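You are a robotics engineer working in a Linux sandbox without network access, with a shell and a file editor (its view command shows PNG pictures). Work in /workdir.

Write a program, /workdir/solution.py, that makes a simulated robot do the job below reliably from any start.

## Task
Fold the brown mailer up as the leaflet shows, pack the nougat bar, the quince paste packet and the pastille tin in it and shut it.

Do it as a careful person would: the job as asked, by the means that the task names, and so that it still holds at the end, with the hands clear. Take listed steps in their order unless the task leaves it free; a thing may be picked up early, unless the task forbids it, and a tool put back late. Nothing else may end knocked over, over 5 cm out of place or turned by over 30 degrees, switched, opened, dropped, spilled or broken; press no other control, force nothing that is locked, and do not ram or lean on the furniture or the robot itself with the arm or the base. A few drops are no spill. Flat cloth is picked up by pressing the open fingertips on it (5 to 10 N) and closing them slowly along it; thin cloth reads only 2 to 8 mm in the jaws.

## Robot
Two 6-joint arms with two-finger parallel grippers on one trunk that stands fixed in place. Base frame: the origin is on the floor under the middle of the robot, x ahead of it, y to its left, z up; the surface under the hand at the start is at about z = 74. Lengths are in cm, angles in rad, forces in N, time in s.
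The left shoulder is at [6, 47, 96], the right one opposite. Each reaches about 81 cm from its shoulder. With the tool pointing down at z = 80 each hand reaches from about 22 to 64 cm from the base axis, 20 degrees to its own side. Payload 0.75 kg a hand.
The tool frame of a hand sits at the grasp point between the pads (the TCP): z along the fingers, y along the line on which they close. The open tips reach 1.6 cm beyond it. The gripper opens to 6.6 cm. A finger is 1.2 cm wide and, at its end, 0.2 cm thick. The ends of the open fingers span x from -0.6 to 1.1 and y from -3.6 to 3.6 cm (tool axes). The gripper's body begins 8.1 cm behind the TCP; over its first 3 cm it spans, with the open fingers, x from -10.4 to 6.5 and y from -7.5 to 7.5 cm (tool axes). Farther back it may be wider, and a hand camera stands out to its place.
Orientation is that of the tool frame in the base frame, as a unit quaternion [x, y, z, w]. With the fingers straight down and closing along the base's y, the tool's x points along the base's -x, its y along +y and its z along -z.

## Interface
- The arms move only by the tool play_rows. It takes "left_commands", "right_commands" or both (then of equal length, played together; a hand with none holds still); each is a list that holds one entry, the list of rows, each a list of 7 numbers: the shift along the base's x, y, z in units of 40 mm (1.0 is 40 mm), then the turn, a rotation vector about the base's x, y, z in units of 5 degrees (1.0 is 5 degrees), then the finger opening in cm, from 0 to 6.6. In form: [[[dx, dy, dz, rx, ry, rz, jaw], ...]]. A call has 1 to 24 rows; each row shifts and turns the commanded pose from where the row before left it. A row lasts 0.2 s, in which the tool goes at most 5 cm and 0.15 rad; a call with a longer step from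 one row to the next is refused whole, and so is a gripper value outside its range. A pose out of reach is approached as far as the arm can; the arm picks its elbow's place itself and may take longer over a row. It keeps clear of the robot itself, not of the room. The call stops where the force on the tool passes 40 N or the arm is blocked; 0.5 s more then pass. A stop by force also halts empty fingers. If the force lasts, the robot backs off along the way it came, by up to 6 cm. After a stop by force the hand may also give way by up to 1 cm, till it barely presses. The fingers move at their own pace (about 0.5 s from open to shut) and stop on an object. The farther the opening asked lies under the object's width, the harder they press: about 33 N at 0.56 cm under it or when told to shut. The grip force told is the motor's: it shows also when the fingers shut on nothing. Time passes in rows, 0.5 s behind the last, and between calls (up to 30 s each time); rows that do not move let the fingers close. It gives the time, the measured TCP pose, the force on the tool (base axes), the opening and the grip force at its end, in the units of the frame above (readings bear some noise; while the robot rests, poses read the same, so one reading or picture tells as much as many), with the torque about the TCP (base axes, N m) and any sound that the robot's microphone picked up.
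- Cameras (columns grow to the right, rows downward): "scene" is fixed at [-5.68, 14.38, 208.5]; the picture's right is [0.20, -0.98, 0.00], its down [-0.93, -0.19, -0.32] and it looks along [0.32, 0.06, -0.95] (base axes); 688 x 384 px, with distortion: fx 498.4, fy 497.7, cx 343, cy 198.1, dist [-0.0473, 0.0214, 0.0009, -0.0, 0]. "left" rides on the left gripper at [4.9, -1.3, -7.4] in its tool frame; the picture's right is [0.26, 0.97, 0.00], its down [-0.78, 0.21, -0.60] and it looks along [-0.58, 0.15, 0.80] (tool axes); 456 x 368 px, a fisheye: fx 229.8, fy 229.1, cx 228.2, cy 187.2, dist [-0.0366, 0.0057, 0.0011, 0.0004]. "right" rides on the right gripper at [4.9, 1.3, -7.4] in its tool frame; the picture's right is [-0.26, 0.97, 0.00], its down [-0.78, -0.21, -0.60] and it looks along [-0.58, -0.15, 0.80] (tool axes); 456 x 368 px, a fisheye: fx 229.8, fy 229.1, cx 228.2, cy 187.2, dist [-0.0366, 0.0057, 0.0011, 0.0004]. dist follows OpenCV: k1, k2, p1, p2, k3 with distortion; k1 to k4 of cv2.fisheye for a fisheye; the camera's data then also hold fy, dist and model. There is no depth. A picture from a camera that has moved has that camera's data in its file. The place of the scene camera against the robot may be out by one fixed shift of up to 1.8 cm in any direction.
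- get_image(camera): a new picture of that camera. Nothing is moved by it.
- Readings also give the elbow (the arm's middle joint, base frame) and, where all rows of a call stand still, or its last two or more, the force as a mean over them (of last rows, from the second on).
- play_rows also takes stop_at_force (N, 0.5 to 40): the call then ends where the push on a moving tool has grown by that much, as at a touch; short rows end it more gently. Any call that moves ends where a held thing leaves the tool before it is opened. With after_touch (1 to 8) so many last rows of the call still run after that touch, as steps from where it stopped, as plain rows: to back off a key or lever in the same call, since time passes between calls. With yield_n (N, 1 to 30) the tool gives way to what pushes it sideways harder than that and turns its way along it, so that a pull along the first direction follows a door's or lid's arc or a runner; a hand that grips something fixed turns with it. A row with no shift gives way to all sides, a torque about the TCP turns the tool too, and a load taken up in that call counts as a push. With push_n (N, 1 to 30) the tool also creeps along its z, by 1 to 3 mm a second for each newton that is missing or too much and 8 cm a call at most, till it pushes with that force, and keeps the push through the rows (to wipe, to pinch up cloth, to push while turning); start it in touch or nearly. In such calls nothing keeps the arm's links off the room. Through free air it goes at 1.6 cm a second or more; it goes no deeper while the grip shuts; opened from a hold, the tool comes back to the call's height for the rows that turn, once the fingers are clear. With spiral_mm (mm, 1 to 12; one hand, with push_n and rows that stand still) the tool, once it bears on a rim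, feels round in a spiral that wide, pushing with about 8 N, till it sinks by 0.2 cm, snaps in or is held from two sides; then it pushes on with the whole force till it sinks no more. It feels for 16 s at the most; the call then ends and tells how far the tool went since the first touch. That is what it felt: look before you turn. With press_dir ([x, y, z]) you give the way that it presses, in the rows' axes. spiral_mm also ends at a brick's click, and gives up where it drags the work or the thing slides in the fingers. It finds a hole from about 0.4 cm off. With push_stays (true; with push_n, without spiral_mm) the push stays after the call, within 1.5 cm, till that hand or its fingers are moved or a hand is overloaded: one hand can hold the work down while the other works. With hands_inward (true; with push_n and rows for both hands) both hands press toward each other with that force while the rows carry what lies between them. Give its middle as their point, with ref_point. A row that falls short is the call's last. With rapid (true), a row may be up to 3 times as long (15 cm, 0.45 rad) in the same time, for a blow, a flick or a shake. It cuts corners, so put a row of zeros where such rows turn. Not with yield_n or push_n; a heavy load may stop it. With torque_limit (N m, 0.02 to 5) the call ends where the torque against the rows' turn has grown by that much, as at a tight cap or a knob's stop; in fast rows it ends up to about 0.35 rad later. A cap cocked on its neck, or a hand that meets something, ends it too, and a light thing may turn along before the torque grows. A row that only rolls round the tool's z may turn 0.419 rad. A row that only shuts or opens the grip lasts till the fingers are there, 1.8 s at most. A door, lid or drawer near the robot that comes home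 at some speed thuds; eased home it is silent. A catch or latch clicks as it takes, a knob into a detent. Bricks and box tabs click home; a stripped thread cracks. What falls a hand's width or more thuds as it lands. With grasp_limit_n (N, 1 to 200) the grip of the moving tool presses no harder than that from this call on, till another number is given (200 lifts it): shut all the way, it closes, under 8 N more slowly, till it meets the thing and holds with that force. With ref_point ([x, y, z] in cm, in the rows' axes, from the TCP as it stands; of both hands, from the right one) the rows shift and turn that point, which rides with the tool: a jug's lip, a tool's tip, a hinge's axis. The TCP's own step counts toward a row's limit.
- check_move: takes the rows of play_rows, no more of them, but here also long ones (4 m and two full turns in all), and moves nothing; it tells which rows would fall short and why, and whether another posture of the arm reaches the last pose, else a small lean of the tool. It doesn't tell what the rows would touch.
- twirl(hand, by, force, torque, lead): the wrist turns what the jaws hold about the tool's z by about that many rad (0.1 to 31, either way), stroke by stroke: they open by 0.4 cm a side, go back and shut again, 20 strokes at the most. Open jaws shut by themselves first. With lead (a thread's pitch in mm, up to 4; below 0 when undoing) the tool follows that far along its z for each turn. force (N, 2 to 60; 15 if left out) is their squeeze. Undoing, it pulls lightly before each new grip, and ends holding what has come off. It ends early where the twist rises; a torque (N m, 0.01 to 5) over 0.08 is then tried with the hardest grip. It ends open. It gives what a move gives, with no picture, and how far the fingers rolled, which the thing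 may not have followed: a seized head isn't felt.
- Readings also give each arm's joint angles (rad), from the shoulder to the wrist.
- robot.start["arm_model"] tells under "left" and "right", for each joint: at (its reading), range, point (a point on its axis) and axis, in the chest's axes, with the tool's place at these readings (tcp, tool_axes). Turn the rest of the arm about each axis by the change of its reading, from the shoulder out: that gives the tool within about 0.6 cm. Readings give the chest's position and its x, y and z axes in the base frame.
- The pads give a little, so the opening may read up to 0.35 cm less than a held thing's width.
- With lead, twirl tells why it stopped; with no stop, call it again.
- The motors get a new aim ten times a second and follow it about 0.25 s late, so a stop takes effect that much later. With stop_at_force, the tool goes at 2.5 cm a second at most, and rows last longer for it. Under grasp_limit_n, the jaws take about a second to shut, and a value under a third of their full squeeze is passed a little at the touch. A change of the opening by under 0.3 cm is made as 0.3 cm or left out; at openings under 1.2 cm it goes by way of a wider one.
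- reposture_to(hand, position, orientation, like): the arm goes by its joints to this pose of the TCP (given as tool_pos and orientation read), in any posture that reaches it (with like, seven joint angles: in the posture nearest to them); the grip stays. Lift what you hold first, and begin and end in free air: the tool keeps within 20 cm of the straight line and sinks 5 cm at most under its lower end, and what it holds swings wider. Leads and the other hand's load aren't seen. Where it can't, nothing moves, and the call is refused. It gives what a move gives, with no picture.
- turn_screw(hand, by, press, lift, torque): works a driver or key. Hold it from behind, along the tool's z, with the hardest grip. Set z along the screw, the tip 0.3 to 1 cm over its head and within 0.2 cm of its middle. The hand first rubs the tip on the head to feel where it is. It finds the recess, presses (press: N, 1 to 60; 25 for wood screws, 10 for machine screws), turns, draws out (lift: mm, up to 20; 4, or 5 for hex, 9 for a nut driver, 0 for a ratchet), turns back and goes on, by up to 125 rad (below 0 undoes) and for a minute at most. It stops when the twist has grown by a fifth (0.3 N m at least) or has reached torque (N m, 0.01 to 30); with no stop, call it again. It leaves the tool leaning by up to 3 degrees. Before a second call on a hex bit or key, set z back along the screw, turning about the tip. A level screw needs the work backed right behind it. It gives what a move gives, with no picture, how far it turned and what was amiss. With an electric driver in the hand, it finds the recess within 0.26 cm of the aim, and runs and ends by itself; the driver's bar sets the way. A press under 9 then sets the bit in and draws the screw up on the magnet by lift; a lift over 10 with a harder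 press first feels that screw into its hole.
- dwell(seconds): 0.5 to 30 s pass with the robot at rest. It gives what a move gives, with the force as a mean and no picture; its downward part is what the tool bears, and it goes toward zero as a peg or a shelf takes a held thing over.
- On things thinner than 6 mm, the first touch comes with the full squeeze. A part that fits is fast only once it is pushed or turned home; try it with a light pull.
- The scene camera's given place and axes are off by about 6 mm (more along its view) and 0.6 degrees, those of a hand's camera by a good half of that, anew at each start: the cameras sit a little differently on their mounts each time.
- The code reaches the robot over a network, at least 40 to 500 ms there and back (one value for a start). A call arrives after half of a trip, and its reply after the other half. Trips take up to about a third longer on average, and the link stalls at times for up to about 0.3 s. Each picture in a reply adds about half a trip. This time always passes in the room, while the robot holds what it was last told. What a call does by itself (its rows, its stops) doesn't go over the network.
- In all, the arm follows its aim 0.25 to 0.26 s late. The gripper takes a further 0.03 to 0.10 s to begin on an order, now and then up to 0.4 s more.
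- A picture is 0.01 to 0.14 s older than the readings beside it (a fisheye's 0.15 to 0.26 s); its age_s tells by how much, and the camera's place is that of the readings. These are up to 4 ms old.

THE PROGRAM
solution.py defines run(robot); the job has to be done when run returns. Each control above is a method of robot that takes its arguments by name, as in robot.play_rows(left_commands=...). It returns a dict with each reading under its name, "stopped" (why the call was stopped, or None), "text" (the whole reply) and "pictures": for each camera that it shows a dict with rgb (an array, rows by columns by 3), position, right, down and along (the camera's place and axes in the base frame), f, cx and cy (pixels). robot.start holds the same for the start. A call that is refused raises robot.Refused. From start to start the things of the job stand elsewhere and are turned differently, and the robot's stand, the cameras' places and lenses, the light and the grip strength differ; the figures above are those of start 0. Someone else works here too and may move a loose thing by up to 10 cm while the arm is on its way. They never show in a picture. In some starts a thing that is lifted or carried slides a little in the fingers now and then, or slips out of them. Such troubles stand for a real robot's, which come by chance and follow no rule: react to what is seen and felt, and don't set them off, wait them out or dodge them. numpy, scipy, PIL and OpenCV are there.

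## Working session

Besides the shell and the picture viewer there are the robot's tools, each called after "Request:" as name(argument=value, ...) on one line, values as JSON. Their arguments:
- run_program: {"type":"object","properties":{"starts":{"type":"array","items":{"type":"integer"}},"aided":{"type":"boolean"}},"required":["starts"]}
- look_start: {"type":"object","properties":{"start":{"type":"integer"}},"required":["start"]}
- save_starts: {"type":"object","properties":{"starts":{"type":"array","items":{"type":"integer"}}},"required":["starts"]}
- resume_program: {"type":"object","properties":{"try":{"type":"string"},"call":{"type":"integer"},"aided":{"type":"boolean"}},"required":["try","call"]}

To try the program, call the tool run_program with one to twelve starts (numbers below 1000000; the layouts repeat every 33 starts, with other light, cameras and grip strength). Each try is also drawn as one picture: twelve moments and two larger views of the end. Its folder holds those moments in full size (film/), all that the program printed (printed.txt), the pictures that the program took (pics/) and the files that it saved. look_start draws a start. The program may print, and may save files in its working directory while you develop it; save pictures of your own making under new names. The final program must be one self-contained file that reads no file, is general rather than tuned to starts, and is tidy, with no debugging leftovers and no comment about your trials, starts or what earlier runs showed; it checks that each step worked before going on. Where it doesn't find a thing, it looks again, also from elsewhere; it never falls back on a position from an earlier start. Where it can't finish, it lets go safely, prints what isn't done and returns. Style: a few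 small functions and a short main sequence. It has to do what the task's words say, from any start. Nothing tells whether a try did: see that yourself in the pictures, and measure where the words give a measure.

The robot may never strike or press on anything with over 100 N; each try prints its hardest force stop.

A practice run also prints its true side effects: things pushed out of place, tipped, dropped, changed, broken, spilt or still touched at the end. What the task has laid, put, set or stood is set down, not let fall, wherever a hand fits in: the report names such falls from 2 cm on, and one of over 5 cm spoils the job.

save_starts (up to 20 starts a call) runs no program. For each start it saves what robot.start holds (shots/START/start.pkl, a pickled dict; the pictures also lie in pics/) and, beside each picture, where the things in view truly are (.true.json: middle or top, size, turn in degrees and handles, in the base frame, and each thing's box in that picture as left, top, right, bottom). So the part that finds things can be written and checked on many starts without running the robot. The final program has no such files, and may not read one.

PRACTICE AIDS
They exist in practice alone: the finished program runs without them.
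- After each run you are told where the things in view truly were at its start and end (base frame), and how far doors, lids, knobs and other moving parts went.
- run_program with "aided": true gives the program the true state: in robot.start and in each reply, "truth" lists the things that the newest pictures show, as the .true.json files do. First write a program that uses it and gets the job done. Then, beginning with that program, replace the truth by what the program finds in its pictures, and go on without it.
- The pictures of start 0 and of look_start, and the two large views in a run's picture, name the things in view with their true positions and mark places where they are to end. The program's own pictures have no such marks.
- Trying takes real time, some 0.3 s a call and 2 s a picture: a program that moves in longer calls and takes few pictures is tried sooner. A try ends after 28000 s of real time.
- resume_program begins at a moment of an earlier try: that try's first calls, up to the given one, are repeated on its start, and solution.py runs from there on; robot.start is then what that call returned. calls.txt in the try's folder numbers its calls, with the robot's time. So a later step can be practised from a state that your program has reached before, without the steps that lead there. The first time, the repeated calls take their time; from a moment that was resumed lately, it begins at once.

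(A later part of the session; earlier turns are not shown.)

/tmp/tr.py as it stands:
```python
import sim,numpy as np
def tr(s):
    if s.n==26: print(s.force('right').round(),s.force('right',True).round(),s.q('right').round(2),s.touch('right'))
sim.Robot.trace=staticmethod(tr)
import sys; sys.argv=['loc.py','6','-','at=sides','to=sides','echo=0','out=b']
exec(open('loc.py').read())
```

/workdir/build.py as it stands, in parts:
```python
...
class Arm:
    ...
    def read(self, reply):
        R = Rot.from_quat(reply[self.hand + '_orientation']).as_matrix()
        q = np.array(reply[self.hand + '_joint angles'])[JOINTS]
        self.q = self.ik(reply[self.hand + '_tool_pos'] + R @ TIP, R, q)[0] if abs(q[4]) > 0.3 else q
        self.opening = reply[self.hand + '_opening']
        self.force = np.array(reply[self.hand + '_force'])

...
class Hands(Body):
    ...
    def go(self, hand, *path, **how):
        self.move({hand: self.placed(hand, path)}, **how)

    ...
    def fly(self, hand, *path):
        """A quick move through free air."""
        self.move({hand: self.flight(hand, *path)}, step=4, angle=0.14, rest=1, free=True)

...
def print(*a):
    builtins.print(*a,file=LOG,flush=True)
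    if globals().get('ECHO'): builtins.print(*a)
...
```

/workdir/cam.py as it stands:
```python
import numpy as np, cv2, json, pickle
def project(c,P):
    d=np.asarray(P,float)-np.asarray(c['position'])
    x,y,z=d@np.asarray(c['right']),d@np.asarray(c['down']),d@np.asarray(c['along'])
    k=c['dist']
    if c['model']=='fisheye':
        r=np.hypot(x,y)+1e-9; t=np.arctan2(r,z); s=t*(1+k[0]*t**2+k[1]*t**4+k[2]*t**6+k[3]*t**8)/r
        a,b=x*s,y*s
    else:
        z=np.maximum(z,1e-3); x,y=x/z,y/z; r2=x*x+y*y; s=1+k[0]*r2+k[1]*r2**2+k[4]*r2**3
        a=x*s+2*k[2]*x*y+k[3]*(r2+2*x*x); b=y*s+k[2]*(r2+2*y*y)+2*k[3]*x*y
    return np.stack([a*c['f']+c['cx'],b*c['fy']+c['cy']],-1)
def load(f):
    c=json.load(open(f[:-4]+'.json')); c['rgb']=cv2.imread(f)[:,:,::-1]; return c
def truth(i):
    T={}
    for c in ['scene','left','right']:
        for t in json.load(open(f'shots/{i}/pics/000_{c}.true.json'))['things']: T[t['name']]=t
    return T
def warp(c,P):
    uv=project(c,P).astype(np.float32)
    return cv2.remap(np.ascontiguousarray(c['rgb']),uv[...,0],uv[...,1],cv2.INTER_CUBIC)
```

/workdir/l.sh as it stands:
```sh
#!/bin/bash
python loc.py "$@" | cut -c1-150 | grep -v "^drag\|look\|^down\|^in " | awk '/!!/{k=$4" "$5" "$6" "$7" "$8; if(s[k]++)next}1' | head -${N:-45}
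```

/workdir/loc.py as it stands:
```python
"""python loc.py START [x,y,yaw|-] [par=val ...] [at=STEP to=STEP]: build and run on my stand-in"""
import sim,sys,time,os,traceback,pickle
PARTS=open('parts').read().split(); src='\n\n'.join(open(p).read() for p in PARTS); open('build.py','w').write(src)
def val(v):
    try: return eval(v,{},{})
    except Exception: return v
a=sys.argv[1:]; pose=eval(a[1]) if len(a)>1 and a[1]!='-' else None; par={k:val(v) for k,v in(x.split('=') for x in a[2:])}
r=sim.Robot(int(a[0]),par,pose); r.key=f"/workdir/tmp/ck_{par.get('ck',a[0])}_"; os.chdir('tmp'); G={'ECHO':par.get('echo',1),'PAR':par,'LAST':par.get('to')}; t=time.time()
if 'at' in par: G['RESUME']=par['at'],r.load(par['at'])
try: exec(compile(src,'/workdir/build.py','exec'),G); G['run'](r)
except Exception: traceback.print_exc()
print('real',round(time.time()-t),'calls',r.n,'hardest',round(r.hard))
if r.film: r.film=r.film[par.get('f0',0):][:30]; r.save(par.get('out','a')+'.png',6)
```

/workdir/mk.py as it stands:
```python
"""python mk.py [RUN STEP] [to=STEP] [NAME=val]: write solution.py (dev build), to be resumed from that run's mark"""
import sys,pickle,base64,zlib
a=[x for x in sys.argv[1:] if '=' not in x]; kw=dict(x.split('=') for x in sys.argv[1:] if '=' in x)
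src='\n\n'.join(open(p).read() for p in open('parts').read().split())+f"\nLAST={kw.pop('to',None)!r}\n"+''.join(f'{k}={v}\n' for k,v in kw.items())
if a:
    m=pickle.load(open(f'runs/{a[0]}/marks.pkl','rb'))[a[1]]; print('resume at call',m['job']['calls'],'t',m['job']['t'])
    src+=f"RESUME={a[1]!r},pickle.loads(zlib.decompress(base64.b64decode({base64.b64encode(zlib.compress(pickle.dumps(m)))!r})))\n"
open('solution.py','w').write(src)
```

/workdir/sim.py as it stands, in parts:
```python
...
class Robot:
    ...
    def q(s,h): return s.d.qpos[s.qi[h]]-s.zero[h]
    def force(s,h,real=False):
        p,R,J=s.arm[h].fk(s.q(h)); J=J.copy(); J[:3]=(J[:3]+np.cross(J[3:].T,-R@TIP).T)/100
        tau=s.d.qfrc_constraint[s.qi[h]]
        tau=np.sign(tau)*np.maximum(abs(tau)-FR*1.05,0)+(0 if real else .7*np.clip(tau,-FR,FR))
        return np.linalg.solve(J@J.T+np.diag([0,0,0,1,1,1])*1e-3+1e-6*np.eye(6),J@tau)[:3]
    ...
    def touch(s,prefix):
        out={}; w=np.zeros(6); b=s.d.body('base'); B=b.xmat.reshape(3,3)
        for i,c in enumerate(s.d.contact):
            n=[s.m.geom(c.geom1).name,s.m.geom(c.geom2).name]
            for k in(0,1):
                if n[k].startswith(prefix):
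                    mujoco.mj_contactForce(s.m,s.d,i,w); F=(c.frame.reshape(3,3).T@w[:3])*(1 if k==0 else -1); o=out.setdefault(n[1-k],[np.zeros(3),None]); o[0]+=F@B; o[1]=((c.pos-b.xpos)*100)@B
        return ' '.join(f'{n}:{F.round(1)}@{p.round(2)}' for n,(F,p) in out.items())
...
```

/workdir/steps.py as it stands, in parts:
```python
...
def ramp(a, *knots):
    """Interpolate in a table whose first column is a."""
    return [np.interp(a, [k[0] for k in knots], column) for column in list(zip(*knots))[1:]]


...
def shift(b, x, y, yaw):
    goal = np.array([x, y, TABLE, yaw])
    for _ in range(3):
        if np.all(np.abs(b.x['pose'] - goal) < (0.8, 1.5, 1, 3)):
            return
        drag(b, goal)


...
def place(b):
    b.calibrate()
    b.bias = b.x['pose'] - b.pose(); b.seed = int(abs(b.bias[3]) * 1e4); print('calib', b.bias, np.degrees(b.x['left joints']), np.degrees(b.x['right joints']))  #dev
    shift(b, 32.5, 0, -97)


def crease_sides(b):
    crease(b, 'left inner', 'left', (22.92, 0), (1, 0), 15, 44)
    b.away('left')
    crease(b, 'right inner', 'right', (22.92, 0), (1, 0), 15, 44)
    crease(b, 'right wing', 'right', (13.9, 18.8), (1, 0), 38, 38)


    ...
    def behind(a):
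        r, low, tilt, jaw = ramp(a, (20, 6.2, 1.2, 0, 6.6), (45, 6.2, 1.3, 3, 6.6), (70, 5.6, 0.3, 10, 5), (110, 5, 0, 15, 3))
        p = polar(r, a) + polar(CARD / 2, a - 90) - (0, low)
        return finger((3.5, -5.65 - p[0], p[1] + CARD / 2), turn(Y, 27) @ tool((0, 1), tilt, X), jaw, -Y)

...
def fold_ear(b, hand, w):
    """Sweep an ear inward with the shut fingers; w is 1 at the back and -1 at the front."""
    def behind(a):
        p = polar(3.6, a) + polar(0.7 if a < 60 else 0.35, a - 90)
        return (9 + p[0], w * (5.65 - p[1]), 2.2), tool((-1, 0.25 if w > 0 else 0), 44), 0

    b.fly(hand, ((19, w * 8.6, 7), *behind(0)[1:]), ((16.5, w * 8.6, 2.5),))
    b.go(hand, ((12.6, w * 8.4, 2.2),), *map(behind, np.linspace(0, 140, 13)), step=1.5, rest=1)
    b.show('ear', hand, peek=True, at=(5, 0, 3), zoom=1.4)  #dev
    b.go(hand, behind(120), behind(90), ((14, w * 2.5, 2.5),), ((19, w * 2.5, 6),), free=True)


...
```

```bash
cd /workdir; PYTHONPATH=.:$PYTHONPATH python /tmp/tr.py | cut -c1-220 | tail -22
```

```text
[-12. -17.  18.] [ -8. -12.  11.] [ 0.83  0.8   1.53 -1.    0.6   1.77] table:[-2.5  1.2 -6.5]@[15.84 -5.45  0.  ] right wing:[-0.8  0.  -0. ]@[13.9  18.41  0.01] right finger-1:[ 0.8 -0.   0. ]@[13.9  18.41  0.01] lid:[
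[-12. -18.  18.] [ -9. -13.  11.] [ 0.83  0.8   1.52 -0.99  0.61  1.75] table:[-0.6  0.4 -3.4]@[15.84  5.45  0.  ] right wing:[-5.7 -1.   0.4]@[13.9  18.4   0.05] right finger-1:[ 5.7  1.  -0.4]@[13.9  18.4   0.05] lid:[
[-12. -18.  17.] [ -9. -13.  11.] [ 0.84  0.8   1.51 -0.98  0.63  1.73] table:[ 0.1  0.3 -3.2]@[15.84 -5.45  0.  ] right wing:[-5.5 -0.1  0.3]@[13.9  18.4   0.17] right finger-1:[ 5.5  0.1 -0.3]@[13.9  18.4   0.17] lid:[
[-12. -18.  17.] [ -9. -13.  11.] [ 0.84  0.81  1.49 -0.96  0.66  1.7 ] table:[ 0.2  0.3 -3. ]@[9.33 5.8  0.  ] right wing:[-5.5  0.1  0.3]@[13.9  18.4   0.31] right finger-1:[ 5.5 -0.1 -0.3]@[13.9  18.4   0.31] lid:[  2
[-12. -18.  17.] [-10. -13.  11.] [ 0.85  0.82  1.47 -0.95  0.69  1.67] table:[ 0.2  0.3 -2.7]@[15.84  5.45  0.  ] right wing:[-5.6  0.3  0.2]@[13.89 18.4   0.47] right finger-1:[ 5.6 -0.3 -0.2]@[13.89 18.4   0.47] lid:[
[-12. -19.  17.] [-10. -13.  11.] [ 0.85  0.83  1.45 -0.93  0.72  1.64] table:[ 0.1  0.3 -2.2]@[15.84  5.45  0.  ] right wing:[-5.7  0.4  0.2]@[13.88 18.4   0.63] right finger-1:[ 5.7 -0.4 -0.2]@[13.88 18.4   0.63] lid:[
[-12. -19.  17.] [-10. -14.  11.] [ 0.86  0.84  1.43 -0.92  0.75  1.61] table:[-0.1  0.2 -1.7]@[15.84  5.45  0.  ] right wing:[-5.8  0.5  0.1]@[13.86 18.41  0.8 ] right finger-1:[ 5.8 -0.5 -0.1]@[13.86 18.41  0.8 ] lid:[
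[-13. -19.  17.] [-10. -14.  11.] [ 0.87  0.85  1.4  -0.9   0.79  1.58] table:[-0.3  0.3 -1.3]@[15.84  5.45  0.  ] right wing:[-6.1  0.5 -0. ]@[13.83 18.41  1.02] right finger-1:[ 6.1 -0.5  0. ]@[13.83 18.41  1.02] lid:[
[-13. -20.  17.] [-10. -14.  11.] [ 0.88  0.87  1.36 -0.89  0.85  1.53] table:[-0.3  0.3 -1.3]@[15.84  5.45  0.  ] right wing:[-6.5  0.6 -0.3]@[13.78 18.41  1.29] right finger-1:[ 6.5 -0.6  0.3]@[13.78 18.41  1.29] lid:[
[-14. -21.  17.] [-10. -15.  11.] [ 0.88  0.89  1.32 -0.88  0.9   1.49] table:[-0.3  0.3 -1.2]@[15.84 -5.45  0.  ] right wing:[-6.7  0.9 -0.7]@[13.71 18.41  1.57] right finger-1:[ 6.7 -0.9  0.7]@[13.71 18.41  1.57] lid:[
[-14. -21.  17.] [-10. -15.  11.] [ 0.89  0.91  1.27 -0.87  0.96  1.45] table:[-0.3  0.3 -1.2]@[15.84 -5.45  0.  ] right wing:[-6.8  1.1 -1.1]@[13.63 18.41  1.85] right finger-1:[ 6.8 -1.1  1.1]@[13.63 18.41  1.85] lid:[
[-14. -22.  17.] [-11. -15.  11.] [ 0.9   0.93  1.23 -0.86  1.02  1.41] table:[-0.2  0.3 -1.1]@[15.84 -5.45  0.  ] right wing:[-6.9  1.3 -1.5]@[13.53 18.42  2.13] right finger-1:[ 6.9 -1.3  1.5]@[13.53 18.42  2.13] lid:[
[-15. -23.  17.] [-11. -16.  11.] [ 0.91  0.96  1.18 -0.86  1.07  1.37] table:[-0.2  0.3 -1.1]@[15.84 -5.45  0.  ] right wing:[-7.   1.5 -1.9]@[13.42 18.42  2.39] right finger-1:[ 7.  -1.5  1.9]@[13.42 18.42  2.39] lid:[
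[-15. -24.  17.] [-11. -16.  11.] [ 0.92  0.99  1.13 -0.86  1.13  1.33] table:[-0.2  0.2 -1. ]@[15.84 -5.45  0.  ] right wing:[-7.   1.5 -2.2]@[13.3  18.43  2.65] right finger-1:[ 7.  -1.5  2.2]@[13.3  18.43  2.65] lid:[
[-15. -25.  17.] [-11. -17.  11.] [ 0.93  1.01  1.07 -0.86  1.18  1.29] table:[-0.2  0.2 -1. ]@[15.84 -5.45  0.  ] right wing:[-7.   1.2 -2.5]@[13.17 18.43  2.9 ] right finger-1:[ 7.  -1.2  2.5]@[13.17 18.43  2.9 ] lid:[
[-16. -26.  17.] [-12. -17.  11.] [ 0.93  1.05  1.02 -0.86  1.24  1.25] table:[-0.1  0.2 -0.9]@[15.84 -5.8   0.  ] right wing:[-6.9  1.9 -2.8]@[13.03 18.44  3.14] right finger-1:[ 6.9 -1.9  2.8]@[13.03 18.44  3.14] lid:[
[-17. -27.  17.] [-12. -18.  11.] [ 0.94  1.08  0.96 -0.86  1.29  1.21] table:[-0.1  0.2 -0.9]@[15.84 -5.45  0.  ] right wing:[-6.7  2.1 -3.1]@[12.88 18.45  3.37] right finger-1:[ 6.7 -2.1  3.1]@[12.88 18.45  3.37] lid:[
[-19. -29.  17.] [-13. -19.  11.] [ 0.95  1.11  0.9  -0.87  1.35  1.17] table:[-0.   0.2 -0.9]@[15.84 -5.45  0.  ] right wing:[-6.6  2.2 -3.4]@[12.71 18.46  3.59] right finger-1:[ 6.6 -2.2  3.4]@[12.71 18.46  3.59] lid:[
[-20. -31.  17.] [-14. -21.  11.] [ 0.95  1.15  0.83 -0.88  1.4   1.12] table:[-0.   0.2 -0.8]@[15.84 -5.45  0.  ] right wing:[-6.4  2.3 -3.6]@[12.54 18.46  3.81] right finger-1:[ 6.4 -2.3  3.6]@[12.54 18.46  3.81] lid:[
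   !! call 26: force in row 18
real 12 calls 29 hardest 41
```

View /workdir/tmp/a.png

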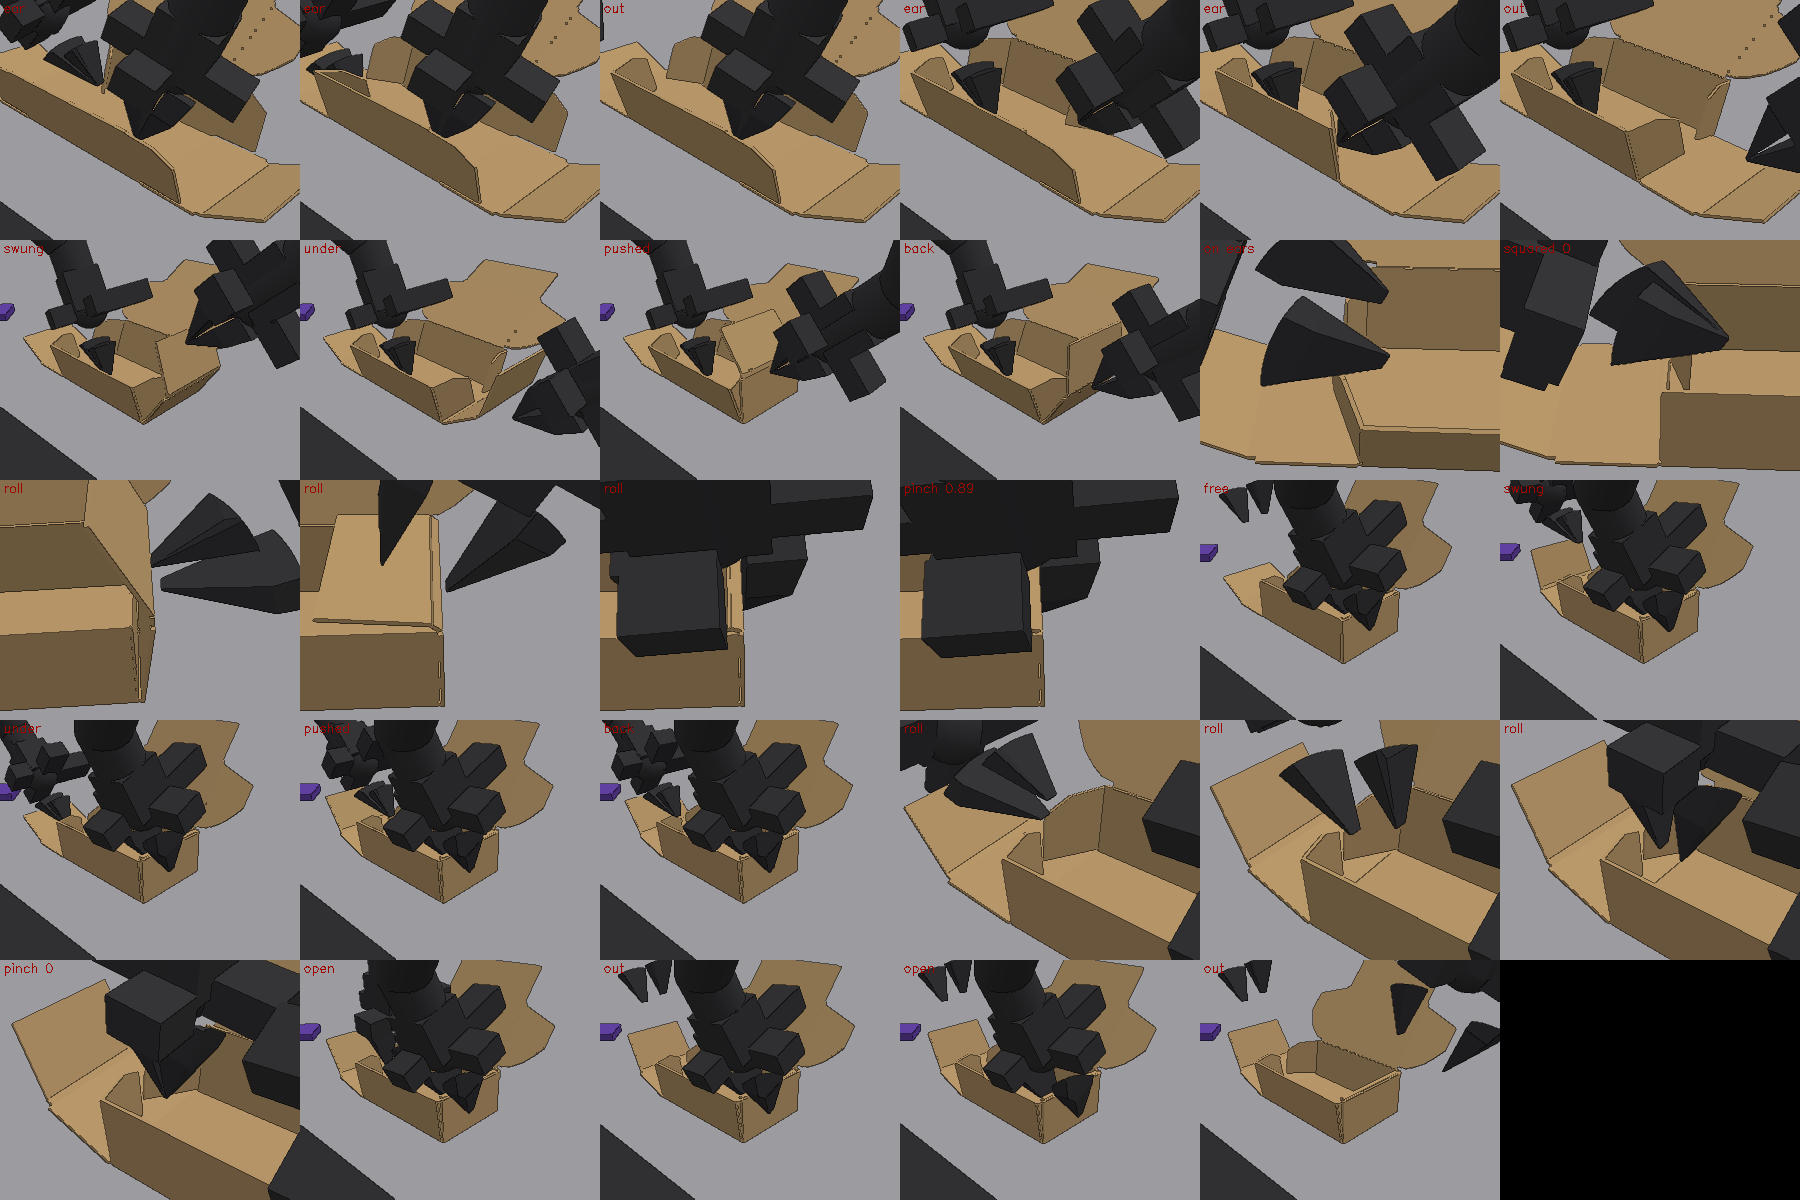

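```bash
cd /workdir; python - <<'E'
s=open('steps.py').read()
s=s.replace("np.linspace(0, 140, 13)","np.linspace(0, 170, 15)").replace("b.go(hand, behind(120), behind(90),","b.go(hand, behind(145), behind(120), behind(90),")
s=s.replace("shift(b, 32.5, 0, -97)","shift(b, 31.5, 0, -97)").replace("(1, 0), 15, 44)","(1, 0), 8, 44)").replace("(1, 0), 38, 38)","(1, 0), 36, 35)")
open('steps.py','w').write(s)
E
N=140 ./l.sh 6 - f0=11| grep -v "touch jaw\|shut jaw"
```

```text
== place 0 0
calib [0.04 0.31 0.   0.34] [ 0.05  0.09 -0.2  -0.02  1.3   1.  ] [ 0.46  0.99 -0.84  0.21  0.57 -0.81]
== sides 16 24
  crease left inner (4, 18)
   top jaw 6.16 out -2.10 z 4.72 F [16. -9. 15.] box[ 0.   0.5 -0.5] Li=43
off True l  Li=28
  crease right inner (4, 18)
   top jaw 6.17 out -1.98 z 4.53 F [18. -6. 15.]  Ri=43
off True r  Ri=28
  crease right wing (4, 18)
   top jaw 5.86 out -1.44 z 3.50 F [ 33. -17.  17.]  Rw=40
off True r  Rw=20
== crease 45 75
  crease front (8, 23, 0)
   !! call 54: near right finger1 / platform 0
   !! call 54: near right rail / platform 2
   top jaw 5.98 out -2.34 z 4.55 F [ 14. -15.  24.] box[-0.7 -0.1 -0.5] F=46
off True r  F=29
== front 62 107
hold l F [-0.  3. 23.]  
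front 95 r  F=92
   !! call 67: near left finger-1 / right finger-1 2
front max r  F=139
out r  F=76
== back 73 128
hold l F [ 5. -1. 29.]  
under r F [ 14. -24.   7.]  Rw=33
pinch r  B=5 lid=-5 Rw=36
back max r e [-0.1  0.4  1.2] F [  5. -12.  16.]  B=136 lid=-63 Rw=-15
out r  B=68 lid=-39 Rw=-4
== lears 91 166
hold r F [ 6. -3. 25.]  
ear l  B=58 Lbe=159
ear l  F=66 Lfe=160 Lbe=86
out l  F=69 Lfe=87
== rears 103 195
hold l F [ 4. -3. 26.] box[ 0.6  0.2 -1.5] F=72 Lbe=83
ear r box[ 0.6  0.1 -1.9] B=55 Rbe=160
   !! call 110: force in row 2
FAILED a move was stopped: force in row 2
failed r box[ 0.6  0.1 -1.9] B=59 Rbe=87
time 213.7
real 54 calls 110 hardest 41
```

```bash
cd /workdir; cat > tr.py <<'E'
"""python tr.py CALL HAND loc-args: trace contacts in one call"""
import sim,sys,numpy as np
n,h=eval(sys.argv[1]),sys.argv[2]; n=n if isinstance(n,tuple) else (n,)
def tr(s):
    if s.n in n: print(s.n,s.force(h).round(),s.q(h).round(2),s.touch(h+' finger'),s.touch((h+' rail',h+' d405',h+' eye',h+' motor')))
sim.Robot.trace=staticmethod(tr)
sys.argv=['loc.py']+sys.argv[3:]+['echo=0','out=b']
exec(open('loc.py').read())
E
python tr.py 7,8 right 6 - at=rears to=rears | cut -c1-220 | tail -12
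```

```text
7 [-5. -8. 11.] [ 0.64  0.45  2.34  1.87  0.59 -1.07]  
7 [-5. -8. 11.] [ 0.67  0.46  2.32  1.88  0.58 -1.05]  
7 [-12. -31.  24.] [ 0.69  0.47  2.29  1.88  0.56 -1.02] right front ear:[-23.4   5.6 -16.2]@[14.34 -7.18  4.49] 
   !! call 7: force in row 2
real 3 calls 7 hardest 41
```

```bash
cd /workdir; python - <<'E'
s=open('steps.py').read()
s=s.replace("""w * (5.65 - p[1]), 2.2), tool""","""w * (5.65 - p[1]), *ramp(a, (110, 2.2), (160, 1.3))), tool""")
s=s.replace("""    b.fly(hand, ((19, w * 8.6, 7), *behind(0)[1:]), ((16.5, w * 8.6, 2.5),))
    b.go(hand, ((12.6, w * 8.4, 2.2),), *map""","""    v = w * (8 + 4.6 / np.tan(np.radians(b.x['back' if w > 0 else 'front'] - 4)))
    b.fly(hand, ((19, v, 7), *behind(0)[1:]), ((16.5, v, 2.5),))
    b.go(hand, ((12.6, v, 2.2),), *map""")
open('steps.py','w').write(s)
E
N=140 ./l.sh 6 - at=lears
```

```text
== lears 91 166
hold r F [ 6. -3. 25.]  
   !! call 4: right d405 touches lid
   !! call 4: left d405 touches left wing
ear l  B=64 Lbe=168
ear l  F=73 Lfe=166 Lbe=91
out l  Lfe=90
== rears 103 196
hold l F [ 4. -3. 26.] box[ 0.8  0.1 -2.2] F=76 B=62 Lbe=82
   !! call 16: left d405 touches lid
ear r box[ 0.8  0.1 -2.2] Rbe=174
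ear r box[ 0.8  0.1 -2.2] B=59 Rfe=159 Rbe=94
out r  F=72 Rfe=86
== rwall 113 221
swung r  Ro=57 Rt=15 Ri=38
under r  Ro=34 Rt=8 Ri=29
pushed r  Ro=94 Rfe=102 Rbe=97
back r  Ro=57 Rfe=86 Rbe=94
== square 118 235
on ears l e [-0.1 -0.1  0.4] F [ 4. -4. 18.]  
squared 0 l F [  9. -10.  22.]  F=93 B=92 Rfe=89 Lfe=115 Lbe=110
== rroll 126 252
roll r t2 Ro=83 Lfe=118 Lbe=113
roll r  Ro=91 Rt=47 Ri=40
roll r e [-0.1  0.5  0.8] F [16. -5. 10.]  Rt=68 Ri=93
TEXT [' a click']
pinch 0.95 r e [-0.   0.6  1.2] F [20. -8. 15.]  Rt=81 Ri=100 Rbe=89 Lbe=116
== lflap 130 262
free r e [-0.3  0.6  1. ] F [16. -6. 12.]  Lfe=90 Lbe=91
== lwall 135 271
swung l box[ 0.4 -0.2 -0.4] F=83 lid=-34 Lo=61 Lt=16 Li=38
under l box[ 0.4 -0.2 -0.5]t2 Lo=35 Lt=9 Li=28
pushed l e [ 0.6  0.2 -0.2] F [20. -9. 12.] box[ 0.3  0.4 -0.1]t2 Lo=91
back l e [ 0.1 -0.1 -0.4] t2 Lo=58
== lroll 140 287
roll l t2 Lo=86 Li=25
roll l box[ 0.4  0.1 -0.3]t2 Lo=91 Lt=50 Li=41
   !! call 52: near left rail / right rail 2
roll l e [ 0.1 -0.1  0.5] F [ 18. -12.  11.] t2 lid=-38 Lt=76 Li=90
TEXT [' a click']
pinch 0.97 l e [-0.3  0.1  0.9] F [ 18. -13.  14.] box[0.2 0.4 0.6] Lt=81 Li=100
== free 144 297
open l  Li=97
out l box[ 0.5  0.2 -0.8] Rt=84 Ri=97
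open r box[ 0.5  0.2 -0.9] B=89
out r box[ 0.5  0.2 -0.9] 
== last 154 309
time 308.9
real 35 calls 63 hardest 32
```

```bash
cd /workdir; python mk.py
```

```text
(no output)
```

Request:
run_program(starts=[6,26,39,59,92], aided=true)

```text
start 6: the program ran to its end; ended at 79 s after 65 calls; force stops 3, the hardest at 40 N; side effects: none; picture: runs/028_start6/film.png
truly, at the start (base frame, cm): brown mailer middle [34.0, 12.4, 74.1], turned -94.0 degrees; nougat bar middle [26.1, 46.5, 74.8], turned 12.0 degrees; brown mailer inside top [34.4, 12.4, 74.3], turned -94.0 degrees; quince paste packet middle [24.4, -17.4, 74.8], turned -137.0 degrees; pastille tin middle [40.6, 44.3, 74.8], turned 46.0 degrees; brown mailer right outer wall middle [33.2, -0.1, 74.1], turned to -0.0 degrees (shut 90.0, open 0.0); brown mailer right front ear middle [24.5, 1.5, 74.1], turned to -0.0 degrees (shut 90.0, open 0.0); brown mailer right wall top middle [33.0, -3.7, 74.1], turned to 0.0 degrees (shut 90.0, open 0.0); brown mailer right inner wall middle [32.7, -7.2, 74.1], turned to 0.0 degrees (shut 90.0, open 0.0); brown mailer front wall middle [25.1, 13.0, 74.1], turned to 0.0 degrees (shut 90.0, open 0.0); brown mailer right back ear middle [42.0, 0.4, 74.1], turned to 0.0 degrees (shut 90.0, open 0.0); brown mailer back wall middle [42.9, 11.9, 74.1], turned to -0.0 degrees (shut 90.0, open 0.0); brown mailer left inner wall middle [35.3, 32.1, 74.1], turned to 0.0 degrees (shut 90.0, open 0.0); brown mailer right lid wing middle [51.0, 0.7, 74.1], turned to 0.0 degrees (shut 90.0, open 0.0); brown mailer left front ear middle [26.0, 24.5, 74.1], turned to -0.0 degrees (shut 90.0, open 0.0); brown mailer left outer wall middle [34.8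, 25.0, 74.1], turned to -0.0 degrees (shut 90.0, open 0.0)
truly, at the end (base frame, cm): brown mailer middle [31.8, -1.1, 74.2], turned -96.0 degrees; nougat bar middle [26.1, 46.5, 74.8], turned 12.0 degrees; brown mailer inside top [32.1, -1.2, 74.3], turned -96.0 degrees; quince paste packet middle [19.7, -22.6, 74.8], turned -153.0 degrees; pastille tin middle [40.6, 44.3, 74.8], turned 46.0 degrees; brown mailer right inner wall middle [29.8, -20.7, 74.2], turned to 0.0 degrees (shut 90.0, open 0.0); brown mailer right wall top middle [30.2, -17.2, 74.2], turned to 0.1 degrees (shut 90.0, open 0.0); brown mailer right outer wall middle [30.5, -13.7, 74.2], turned to 0.0 degrees (shut 90.0, open 0.0); brown mailer left inner wall middle [33.7, 18.3, 75.2], turned to 19.3 degrees (shut 90.0, open 0.0); brown mailer right back ear middle [39.3, -13.4, 74.2], turned to 0.0 degrees (shut 90.0, open 0.0); brown mailer right front ear middle [21.9, -11.7, 74.2], turned to 0.0 degrees (shut 90.0, open 0.0); brown mailer left wall top middle [33.3, 15.0, 74.2], turned to -0.0 degrees (shut 90.0, open 0.0); brown mailer left outer wall middle [33.0, 11.4, 74.2], turned to -0.0 degrees (shut 90.0, open 0.0); brown mailer left front ear middle [24.2, 11.2, 74.2], turned to 0.0 degrees (shut 90.0, open 0.0); brown mailer left back ear middle [41.6, 9.5, 74.2], turned to 0.0 degrees (shut 90.0, open 0.0); brown mailer right lid wing middle [48.3, -13.4, 74.2], turned to 0.0 degrees (shut 90.0, open 0.0)
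truly, parts that move: brown mailer right outer wall turns from 90 (shut) to 0 (open) degrees: -0 at the start, -0 to -0 on the way, 0 at the end; brown mailer right front ear turns from 90 (shut) to 0 (open) degrees: -0 at the start, -0 to -0 on the way, 0 at the end; brown mailer right wall top turns from 90 (shut) to 0 (open) degrees: 0 at the start, 0 to 0.1 on the way, 0.1 at the end; brown mailer right inner wall turns from 90 (shut) to 0 (open) degrees: 0 at the start, -0.1 to 0 on the way, 0 at the end; brown mailer front wall turns from 90 (shut) to 0 (open) degrees: 0 at the start, 0 to 0 on the way, 0 at the end; brown mailer right back ear turns from 90 (shut) to 0 (open) degrees: 0 at the start, 0 to 0 on the way, 0 at the end; brown mailer back wall turns from 90 (shut) to 0 (open) degrees: -0 at the start, -0 to -0 on the way, -0 at the end; brown mailer left inner wall turns from 90 (shut) to 0 (open) degrees: 0 at the start, 0 to 45.7 on the way, 19.3 at the end

start 26: the program ran to its end; ended at 82 s after 68 calls; force stops 2, the hardest at 40 N; side effects: none; picture: runs/028_start26/film.png
truly, at the start (base frame, cm): brown mailer middle [35.4, 8.8, 74.1], turned -106.0 degrees; nougat bar middle [24.3, 36.8, 74.8], turned -24.0 degrees; brown mailer inside top [35.8, 8.7, 74.3], turned -106.0 degrees; quince paste packet middle [24.2, -23.4, 74.8], turned -14.0 degrees; pastille tin middle [45.0, 44.9, 74.8], turned -174.0 degrees; brown mailer right outer wall middle [31.8, -3.3, 74.1], turned to -0.0 degrees (shut 90.0, open 0.0); brown mailer right back ear middle [40.6, -4.7, 74.1], turned to 0.0 degrees (shut 90.0, open 0.0); brown mailer right wall top middle [30.8, -6.7, 74.1], turned to 0.0 degrees (shut 90.0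, open 0.0); brown mailer right inner wall middle [29.8, -10.1, 74.1], turned to 0.0 degrees (shut 90.0, open 0.0); brown mailer left inner wall middle [41.0, 27.7, 74.1], turned to 0.0 degrees (shut 90.0, open 0.0); brown mailer right front ear middle [23.7, 0.2, 74.1], turned to -0.0 degrees (shut 90.0, open 0.0); brown mailer back wall middle [43.9, 6.3, 74.1], turned to -0.0 degrees (shut 90.0, open 0.0); brown mailer right lid wing middle [49.3, -6.4, 74.1], turned to 0.0 degrees (shut 90.0, open 0.0); brown mailer left wall top middle [40.0, 24.3, 74.1], turned to 0.0 degrees (shut 90.0, open 0.0); brown mailer left front ear middle [30.2, 22.3, 74.1], turned to -0.0 degrees (shut 90.0, open 0.0); brown mailer left outer wall middle [38.9, 20.9, 74.1], turned to -0.0 degrees (shut 90.0, open 0.0)
truly, at the end (base frame, cm): brown mailer middle [32.2, 2.8, 74.2], turned -98.0 degrees; nougat bar middle [24.3, 36.8, 74.8], turned -24.0 degrees; brown mailer inside top [32.6, 2.7, 74.3], turned -98.0 degrees; quince paste packet middle [23.2, -20.2, 75.0], turned -49.0 degrees; pastille tin middle [45.0, 44.9, 74.8], turned -174.0 degrees; brown mailer right inner wall middle [29.4, -16.7, 74.1], turned to 1.7 degrees (shut 90.0, open 0.0); brown mailer right wall top middle [29.9, -13.2, 74.2], turned to -1.8 degrees (shut 90.0, open 0.0); brown mailer right outer wall middle [30.4, -9.7, 74.2], turned to 0.1 degrees (shut 90.0, open 0.0); brown mailer left inner wall middle [35.0, 22.2, 75.1], turned to 17.8 degrees (shut 90.0, open 0.0); brown mailer left wall top middle [34.5, 18.8, 74.2], turned to -0.1 degrees (shut 90.0, open 0.0); brown mailer left outer wall middle [34.0, 15.3, 74.2], turned to 0.0 degrees (shut 90.0, open 0.0); brown mailer right back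 ear middle [39.3, -9.8, 74.2], turned to 0.0 degrees (shut 90.0, open 0.0); brown mailer right front ear middle [21.9, -7.3, 74.2], turned to 0.0 degrees (shut 90.0, open 0.0); brown mailer left front ear middle [25.2, 15.4, 74.2], turned to 0.0 degrees (shut 90.0, open 0.0); brown mailer left back ear middle [42.5, 12.9, 74.2], turned to 0.0 degrees (shut 90.0, open 0.0); brown mailer right lid wing middle [48.2, -10.2, 74.2], turned to 0.0 degrees (shut 90.0, open 0.0)
truly, parts that move: brown mailer right outer wall turns from 90 (shut) to 0 (open) degrees: -0 at the start, -0 to 0.1 on the way, 0.1 at the end; brown mailer right back ear turns from 90 (shut) to 0 (open) degrees: 0 at the start, 0 to 0 on the way, 0 at the end; brown mailer right wall top turns from 90 (shut) to 0 (open) degrees: 0 at the start, -1.8 to 0.1 on the way, -1.8 at the end; brown mailer right inner wall turns from 90 (shut) to 0 (open) degrees: 0 at the start, -0.2 to 1.7 on the way, 1.7 at the end; brown mailer left inner wall turns from 90 (shut) to 0 (open) degrees: 0 at the start, 0 to 43.9 on the way, 17.8 at the end; brown mailer right front ear turns from 90 (shut) to 0 (open) degrees: -0 at the start, -0 to -0 on the way, 0 at the end; brown mailer back wall turns from 90 (shut) to 0 (open) degrees: -0 at the start, -0 to -0 on the way, -0 at the end; brown mailer right lid wing turns from 90 (shut) to 0 (open) degrees: 0 at the start, 0 to 0 on the way, 0 at the end

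start 39: the program ran to its end; ended at 388 s after 235 calls; force stops 1, the hardest at 40 N; side effects: none; picture: runs/028_start39/film.png
truly, at the start (base frame, cm): brown mailer middle [34.0, 12.4, 74.1], turned -94.0 degrees; nougat bar middle [26.1, 46.5, 74.8], turned 12.0 degrees; brown mailer inside top [34.4, 12.4, 74.3], turned -94.0 degrees; quince paste packet middle [24.4, -17.4, 74.8], turned -137.0 degrees; pastille tin middle [40.6, 44.3, 74.8], turned 46.0 degrees; brown mailer right front ear middle [24.5, 1.5, 74.1], turned to -0.0 degrees (shut 90.0, open 0.0); brown mailer right outer wall middle [33.2, -0.1, 74.1], turned to -0.0 degrees (shut 90.0, open 0.0); brown mailer right wall top middle [33.0, -3.7, 74.1], turned to 0.0 degrees (shut 90.0, open 0.0); brown mailer front wall middle [25.1, 13.0, 74.1], turned to 0.0 degrees (shut 90.0, open 0.0); brown mailer right inner wall middle [32.7, -7.2, 74.1], turned to 0.0 degrees (shut 90.0, open 0.0); brown mailer right back ear middle [42.0, 0.4, 74.1], turned to 0.0 degrees (shut 90.0, open 0.0); brown mailer back wall middle [42.9, 11.9, 74.1], turned to -0.0 degrees (shut 90.0, open 0.0); brown mailer left inner wall middle [35.3, 32.1, 74.1], turned to 0.0 degrees (shut 90.0, open 0.0); brown mailer left wall top middle [35.0, 28.6, 74.1], turned to 0.0 degrees (shut 90.0, open 0.0); brown mailer left front ear middle [26.0, 24.5, 74.1], turned to -0.0 degrees (shut 90.0, open 0.0); brown mailer left outer wall middle [34.8, 25.0, 74.1], turned to -0.0 degrees (shut 90.0, open 0.0)
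truly, at the end (base frame, cm): brown mailer middle [33.3, 14.5, 74.2], turned -89.0 degrees; nougat bar middle [26.1, 46.5, 74.8], turned 12.0 degrees; brown mailer inside top [33.7, 14.5, 74.3], turned -89.0 degrees; quince paste packet middle [19.9, -21.5, 74.8], turned -160.0 degrees; pastille tin middle [40.2, 42.4, 74.8], turned 46.0 degrees; brown mailer left inner wall middle [33.2, 26.8, 83.9], turned to 20.2 degrees (shut 90.0, open 0.0); brown mailer left wall top middle [33.2, 26.5, 80.4], turned to 1.4 degrees (shut 90.0, open 0.0); brown mailer left back ear middle [39.4, 23.8, 78.1], turned to 84.6 degrees (shut 90.0, open 0.0); brown mailer right inner wall middle [33.5, -0.5, 81.2], turned to 20.7 degrees (shut 90.0, open 0.0); brown mailer left lid wing middle [48.9, 25.3, 80.2], turned to 0.9 degrees (shut 90.0, open 0.0); brown mailer left outer wall middle [33.2, 25.1, 77.1], turned to 66.4 degrees (shut 90.0, open 0.0); brown mailer right wall top middle [33.5, -0.6, 77.7], turned to 43.3 degrees (shut 90.0, open 0.0); brown mailer left front ear middle [28.1, 23.3, 78.1], turned to 92.2 degrees (shut 90.0, open 0.0); brown mailer back wall middle [41.4, 14.6, 76.4], turned to 43.0 degrees (shut 90.0, open 0.0); brown mailer right outer wall middle [33.5, 2.3, 75.8], turned to 30.0 degrees (shut 90.0, open 0.0); brown mailer lid middle [49.0, 14.7, 80.1], turned to -27.0 degrees (shut 90.0, open 0.0)
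truly, parts that move: brown mailer right front ear turns from 90 (shut) to 0 (open) degrees: -0 at the start, -15.6 to 156.2 on the way, 80.7 at the end; brown mailer right outer wall turns from 90 (shut) to 0 (open) degrees: -0 at the start, -0.1 to 92.6 on the way, 30 at the end; brown mailer right wall top turns from 90 (shut) to 0 (open) degrees: 0 at the start, -0.3 to 90.4 on the way, 43.3 at the end; brown mailer front wall turns from 90 (shut) to 0 (open) degrees: 0 at the start, 0 to 142.4 on the way, 53.1 at the end; brown mailer right inner wall turns from 90 (shut) to 0 (open) degrees: 0 at the start, 0 to 45.3 on the way, 20.7 at the end; brown mailer right back ear turns from 90 (shut) to 0 (open) degrees: 0 at the start, 0 to 171.2 on the way, 88.9 at the end; brown mailer back wall turns from 90 (shut) to 0 (open) degrees: -0 at the start, -0.1 to 127.4 on the way, 43 at the end; brown mailer left inner wall turns from 90 (shut) to 0 (open) degrees: 0 at the start, 0 to 46.1 on the way, 20.2 at the end

start 59: the program ran to its end; ended at 287 s after 189 calls; force stops 1, the hardest at 40 N; side effects: treat box right roll is still touched; treat box right inner is still touched; treat box left front ear is still touched; picture: runs/028_start59/film.png
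truly, at the start (base frame, cm): brown mailer middle [35.4, 8.8, 74.1], turned -106.0 degrees; nougat bar middle [24.3, 36.8, 74.8], turned -24.0 degrees; brown mailer inside top [35.8, 8.7, 74.3], turned -106.0 degrees; quince paste packet middle [24.2, -23.4, 74.8], turned -14.0 degrees; pastille tin middle [45.0, 44.9, 74.8], turned -174.0 degrees; brown mailer right outer wall middle [31.8, -3.3, 74.1], turned to -0.0 degrees (shut 90.0, open 0.0); brown mailer right front ear middle [23.7, 0.2, 74.1], turned to -0.0 degrees (shut 90.0, open 0.0); brown mailer right wall top middle [30.8, -6.7, 74.1], turned to 0.0 degrees (shut 90.0, open 0.0); brown mailer right inner wall middle [29.8, -10.1, 74.1], turned to 0.0 degrees (shut 90.0, open 0.0); brown mailer right back ear middle [40.6, -4.7, 74.1], turned to 0.0 degrees (shut 90.0, open 0.0); brown mailer front wall middle [26.9, 11.3, 74.1], turned to 0.0 degrees (shut 90.0, open 0.0); brown mailer back wall middle [43.9, 6.3, 74.1], turned to -0.0 degrees (shut 90.0, open 0.0); brown mailer left front ear middle [30.2, 22.3, 74.1], turned to -0.0 degrees (shut 90.0, open 0.0); brown mailer left inner wall middle [41.0, 27.7, 74.1], turned to 0.0 degrees (shut 90.0, open 0.0); brown mailer left wall top middle [40.0, 24.3, 74.1], turned to 0.0 degrees (shut 90.0, open 0.0); brown mailer right lid wing middle [49.3, -6.4, 74.1], turned to 0.0 degrees (shut 90.0, open 0.0)
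truly, at the end (base frame, cm): brown mailer middle [37.8, 1.9, 74.2], turned -108.0 degrees; nougat bar middle [24.3, 36.8, 74.8], turned -24.0 degrees; brown mailer inside top [38.2, 1.8, 74.3], turned -108.0 degrees; quince paste packet middle [22.8, -25.6, 74.8], turned -26.0 degrees; brown mailer right wall top middle [35.2, -6.3, 81.0], turned to 15.9 degrees (shut 90.0, open 0.0); brown mailer right inner wall middle [35.9, -4.1, 83.7], turned to 19.7 degrees (shut 90.0, open 0.0); brown mailer right outer wall middle [35.1, -6.7, 77.4], turned to 95.8 degrees (shut 90.0, open 0.0); brown mailer left front ear middle [35.0, 10.7, 77.9], turned to 123.5 degrees (shut 90.0, open 0.0); brown mailer right back ear middle [40.6, -8.0, 78.1], turned to 99.6 degrees (shut 90.0, open 0.0); brown mailer right front ear middle [30.5, -4.7, 78.1], turned to 101.6 degrees (shut 90.0, open 0.0); brown mailer front wall middle [30.9, 4.1, 77.0], turned to 60.9 degrees (shut 90.0, open 0.0); brown mailer left back ear middle [46.1, 9.3, 78.1], turned to 76.8 degrees (shut 90.0, open 0.0); brown mailer back wall middle [45.1, -0.4, 76.7], turned to 51.1 degrees (shut 90.0, open 0.0); brown mailer left outer wall middle [41.6, 13.9, 74.2], turned to 0.0 degrees (shut 90.0, open 0.0); brown mailer left wall top middle [42.7, 17.3, 74.2], turned to 0.1 degrees (shut 90.0, open 0.0); brown mailer right lid wing middle [48.7, -12.7, 81.5], turned to -2.6 degrees (shut 90.0, open 0.0)
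truly, parts that move: brown mailer right outer wall turns from 90 (shut) to 0 (open) degrees: -0 at the start, -0 to 104.8 on the way, 95.8 at the end; brown mailer right front ear turns from 90 (shut) to 0 (open) degrees: -0 at the start, -7.8 to 156.3 on the way, 101.6 at the end; brown mailer right wall top turns from 90 (shut) to 0 (open) degrees: 0 at the start, -0.5 to 16 on the way, 15.9 at the end; brown mailer right inner wall turns from 90 (shut) to 0 (open) degrees: 0 at the start, 0 to 45.7 on the way, 19.7 at the end; brown mailer right back ear turns from 90 (shut) to 0 (open) degrees: 0 at the start, -0.1 to 170.1 on the way, 99.6 at the end; brown mailer front wall turns from 90 (shut) to 0 (open) degrees: 0 at the start, 0 to 138.9 on the way, 60.9 at the end; brown mailer back wall turns from 90 (shut) to 0 (open) degrees: -0 at the start, -0.6 to 124.9 on the way, 51.1 at the end; brown mailer left front ear turns from 90 (shut) to 0 (open) degrees: -0 at the start, -7.8 to 170.5 on the way, 123.5 at the end

start 92: the program ran to its end; ended at 126 s after 105 calls; force stops 1, the hardest at 42 N; side effects: none; picture: runs/028_start92/film.png
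truly, at the start (base frame, cm): brown mailer middle [35.4, 8.8, 74.1], turned -106.0 degrees; nougat bar middle [24.3, 36.8, 74.8], turned -24.0 degrees; brown mailer inside top [35.8, 8.7, 74.3], turned -106.0 degrees; quince paste packet middle [24.2, -23.4, 74.8], turned -14.0 degrees; pastille tin middle [45.0, 44.9, 74.8], turned -174.0 degrees; brown mailer right outer wall middle [31.8, -3.3, 74.1], turned to -0.0 degrees (shut 90.0, open 0.0); brown mailer right wall top middle [30.8, -6.7, 74.1], turned to 0.0 degrees (shut 90.0, open 0.0); brown mailer right front ear middle [23.7, 0.2, 74.1], turned to -0.0 degrees (shut 90.0, open 0.0); brown mailer right inner wall middle [29.8, -10.1, 74.1], turned to 0.0 degrees (shut 90.0, open 0.0); brown mailer left inner wall middle [41.0, 27.7, 74.1], turned to 0.0 degrees (shut 90.0, open 0.0); brown mailer right back ear middle [40.6, -4.7, 74.1], turned to 0.0 degrees (shut 90.0, open 0.0); brown mailer left wall top middle [40.0, 24.3, 74.1], turned to 0.0 degrees (shut 90.0, open 0.0); brown mailer left front ear middle [30.2, 22.3, 74.1], turned to -0.0 degrees (shut 90.0, open 0.0); brown mailer front wall middle [26.9, 11.3, 74.1], turned to 0.0 degrees (shut 90.0, open 0.0); brown mailer left outer wall middle [38.9, 20.9, 74.1], turned to -0.0 degrees (shut 90.0, open 0.0); brown mailer back wall middle [43.9, 6.3, 74.1], turned to -0.0 degrees (shut 90.0, open 0.0)
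truly, at the end (base frame, cm): brown mailer middle [36.5, 1.0, 74.2], turned -96.0 degrees; nougat bar middle [24.3, 36.8, 74.8], turned -24.0 degrees; brown mailer inside top [36.9, 1.0, 74.3], turned -96.0 degrees; quince paste packet middle [22.3, -18.9, 74.8], turned -86.0 degrees; pastille tin middle [45.0, 44.9, 74.8], turned -174.0 degrees; brown mailer right front ear middle [26.6, -9.5, 74.2], turned to 0.1 degrees (shut 90.0, open 0.0); brown mailer front wall middle [27.7, 2.0, 74.2], turned to 0.6 degrees (shut 90.0, open 0.0); brown mailer left inner wall middle [38.6, 20.5, 75.1], turned to 17.3 degrees (shut 90.0, open 0.0); brown mailer left wall top middle [38.2, 17.1, 74.2], turned to 0.2 degrees (shut 90.0, open 0.0); brown mailer right outer wall middle [35.2, -11.5, 74.2], turned to 0.4 degrees (shut 90.0, open 0.0); brown mailer left outer wall middle [37.9, 13.5, 74.2], turned to -0.2 degrees (shut 90.0, open 0.0); brown mailer right wall top middle [34.8, -15.1, 74.2], turned to -0.6 degrees (shut 90.0, open 0.0); brown mailer left front ear middle [29.0, 13.4, 74.2], turned to 0.1 degrees (shut 90.0, open 0.0); brown mailer right inner wall middle [34.5, -18.4, 75.2], turned to 19.0 degrees (shut 90.0, open 0.0); brown mailer left back ear middle [46.5, 11.5, 74.2], turned to 0.0 degrees (shut 90.0, open 0.0); brown mailer right back ear middle [44.0, -11.3, 74.2], turned to 0.1 degrees (shut 90.0, open 0.0)
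truly, parts that move: brown mailer right outer wall turns from 90 (shut) to 0 (open) degrees: -0 at the start, -0 to 0.4 on the way, 0.4 at the end; brown mailer right wall top turns from 90 (shut) to 0 (open) degrees: 0 at the start, -0.6 to 0.3 on the way, -0.6 at the end; brown mailer right front ear turns from 90 (shut) to 0 (open) degrees: -0 at the start, -0 to 0.1 on the way, 0.1 at the end; brown mailer right inner wall turns from 90 (shut) to 0 (open) degrees: 0 at the start, 0 to 45.9 on the way, 19 at the end; brown mailer left inner wall turns from 90 (shut) to 0 (open) degrees: 0 at the start, 0 to 44.3 on the way, 17.3 at the end; brown mailer right back ear turns from 90 (shut) to 0 (open) degrees: 0 at the start, 0 to 0.1 on the way, 0.1 at the end; brown mailer left wall top turns from 90 (shut) to 0 (open) degrees: 0 at the start, 0 to 0.8 on the way, 0.2 at the end; brown mailer left front ear turns from 90 (shut) to 0 (open) degrees: -0 at the start, -0 to 0.1 on the way, 0.1 at the end
```

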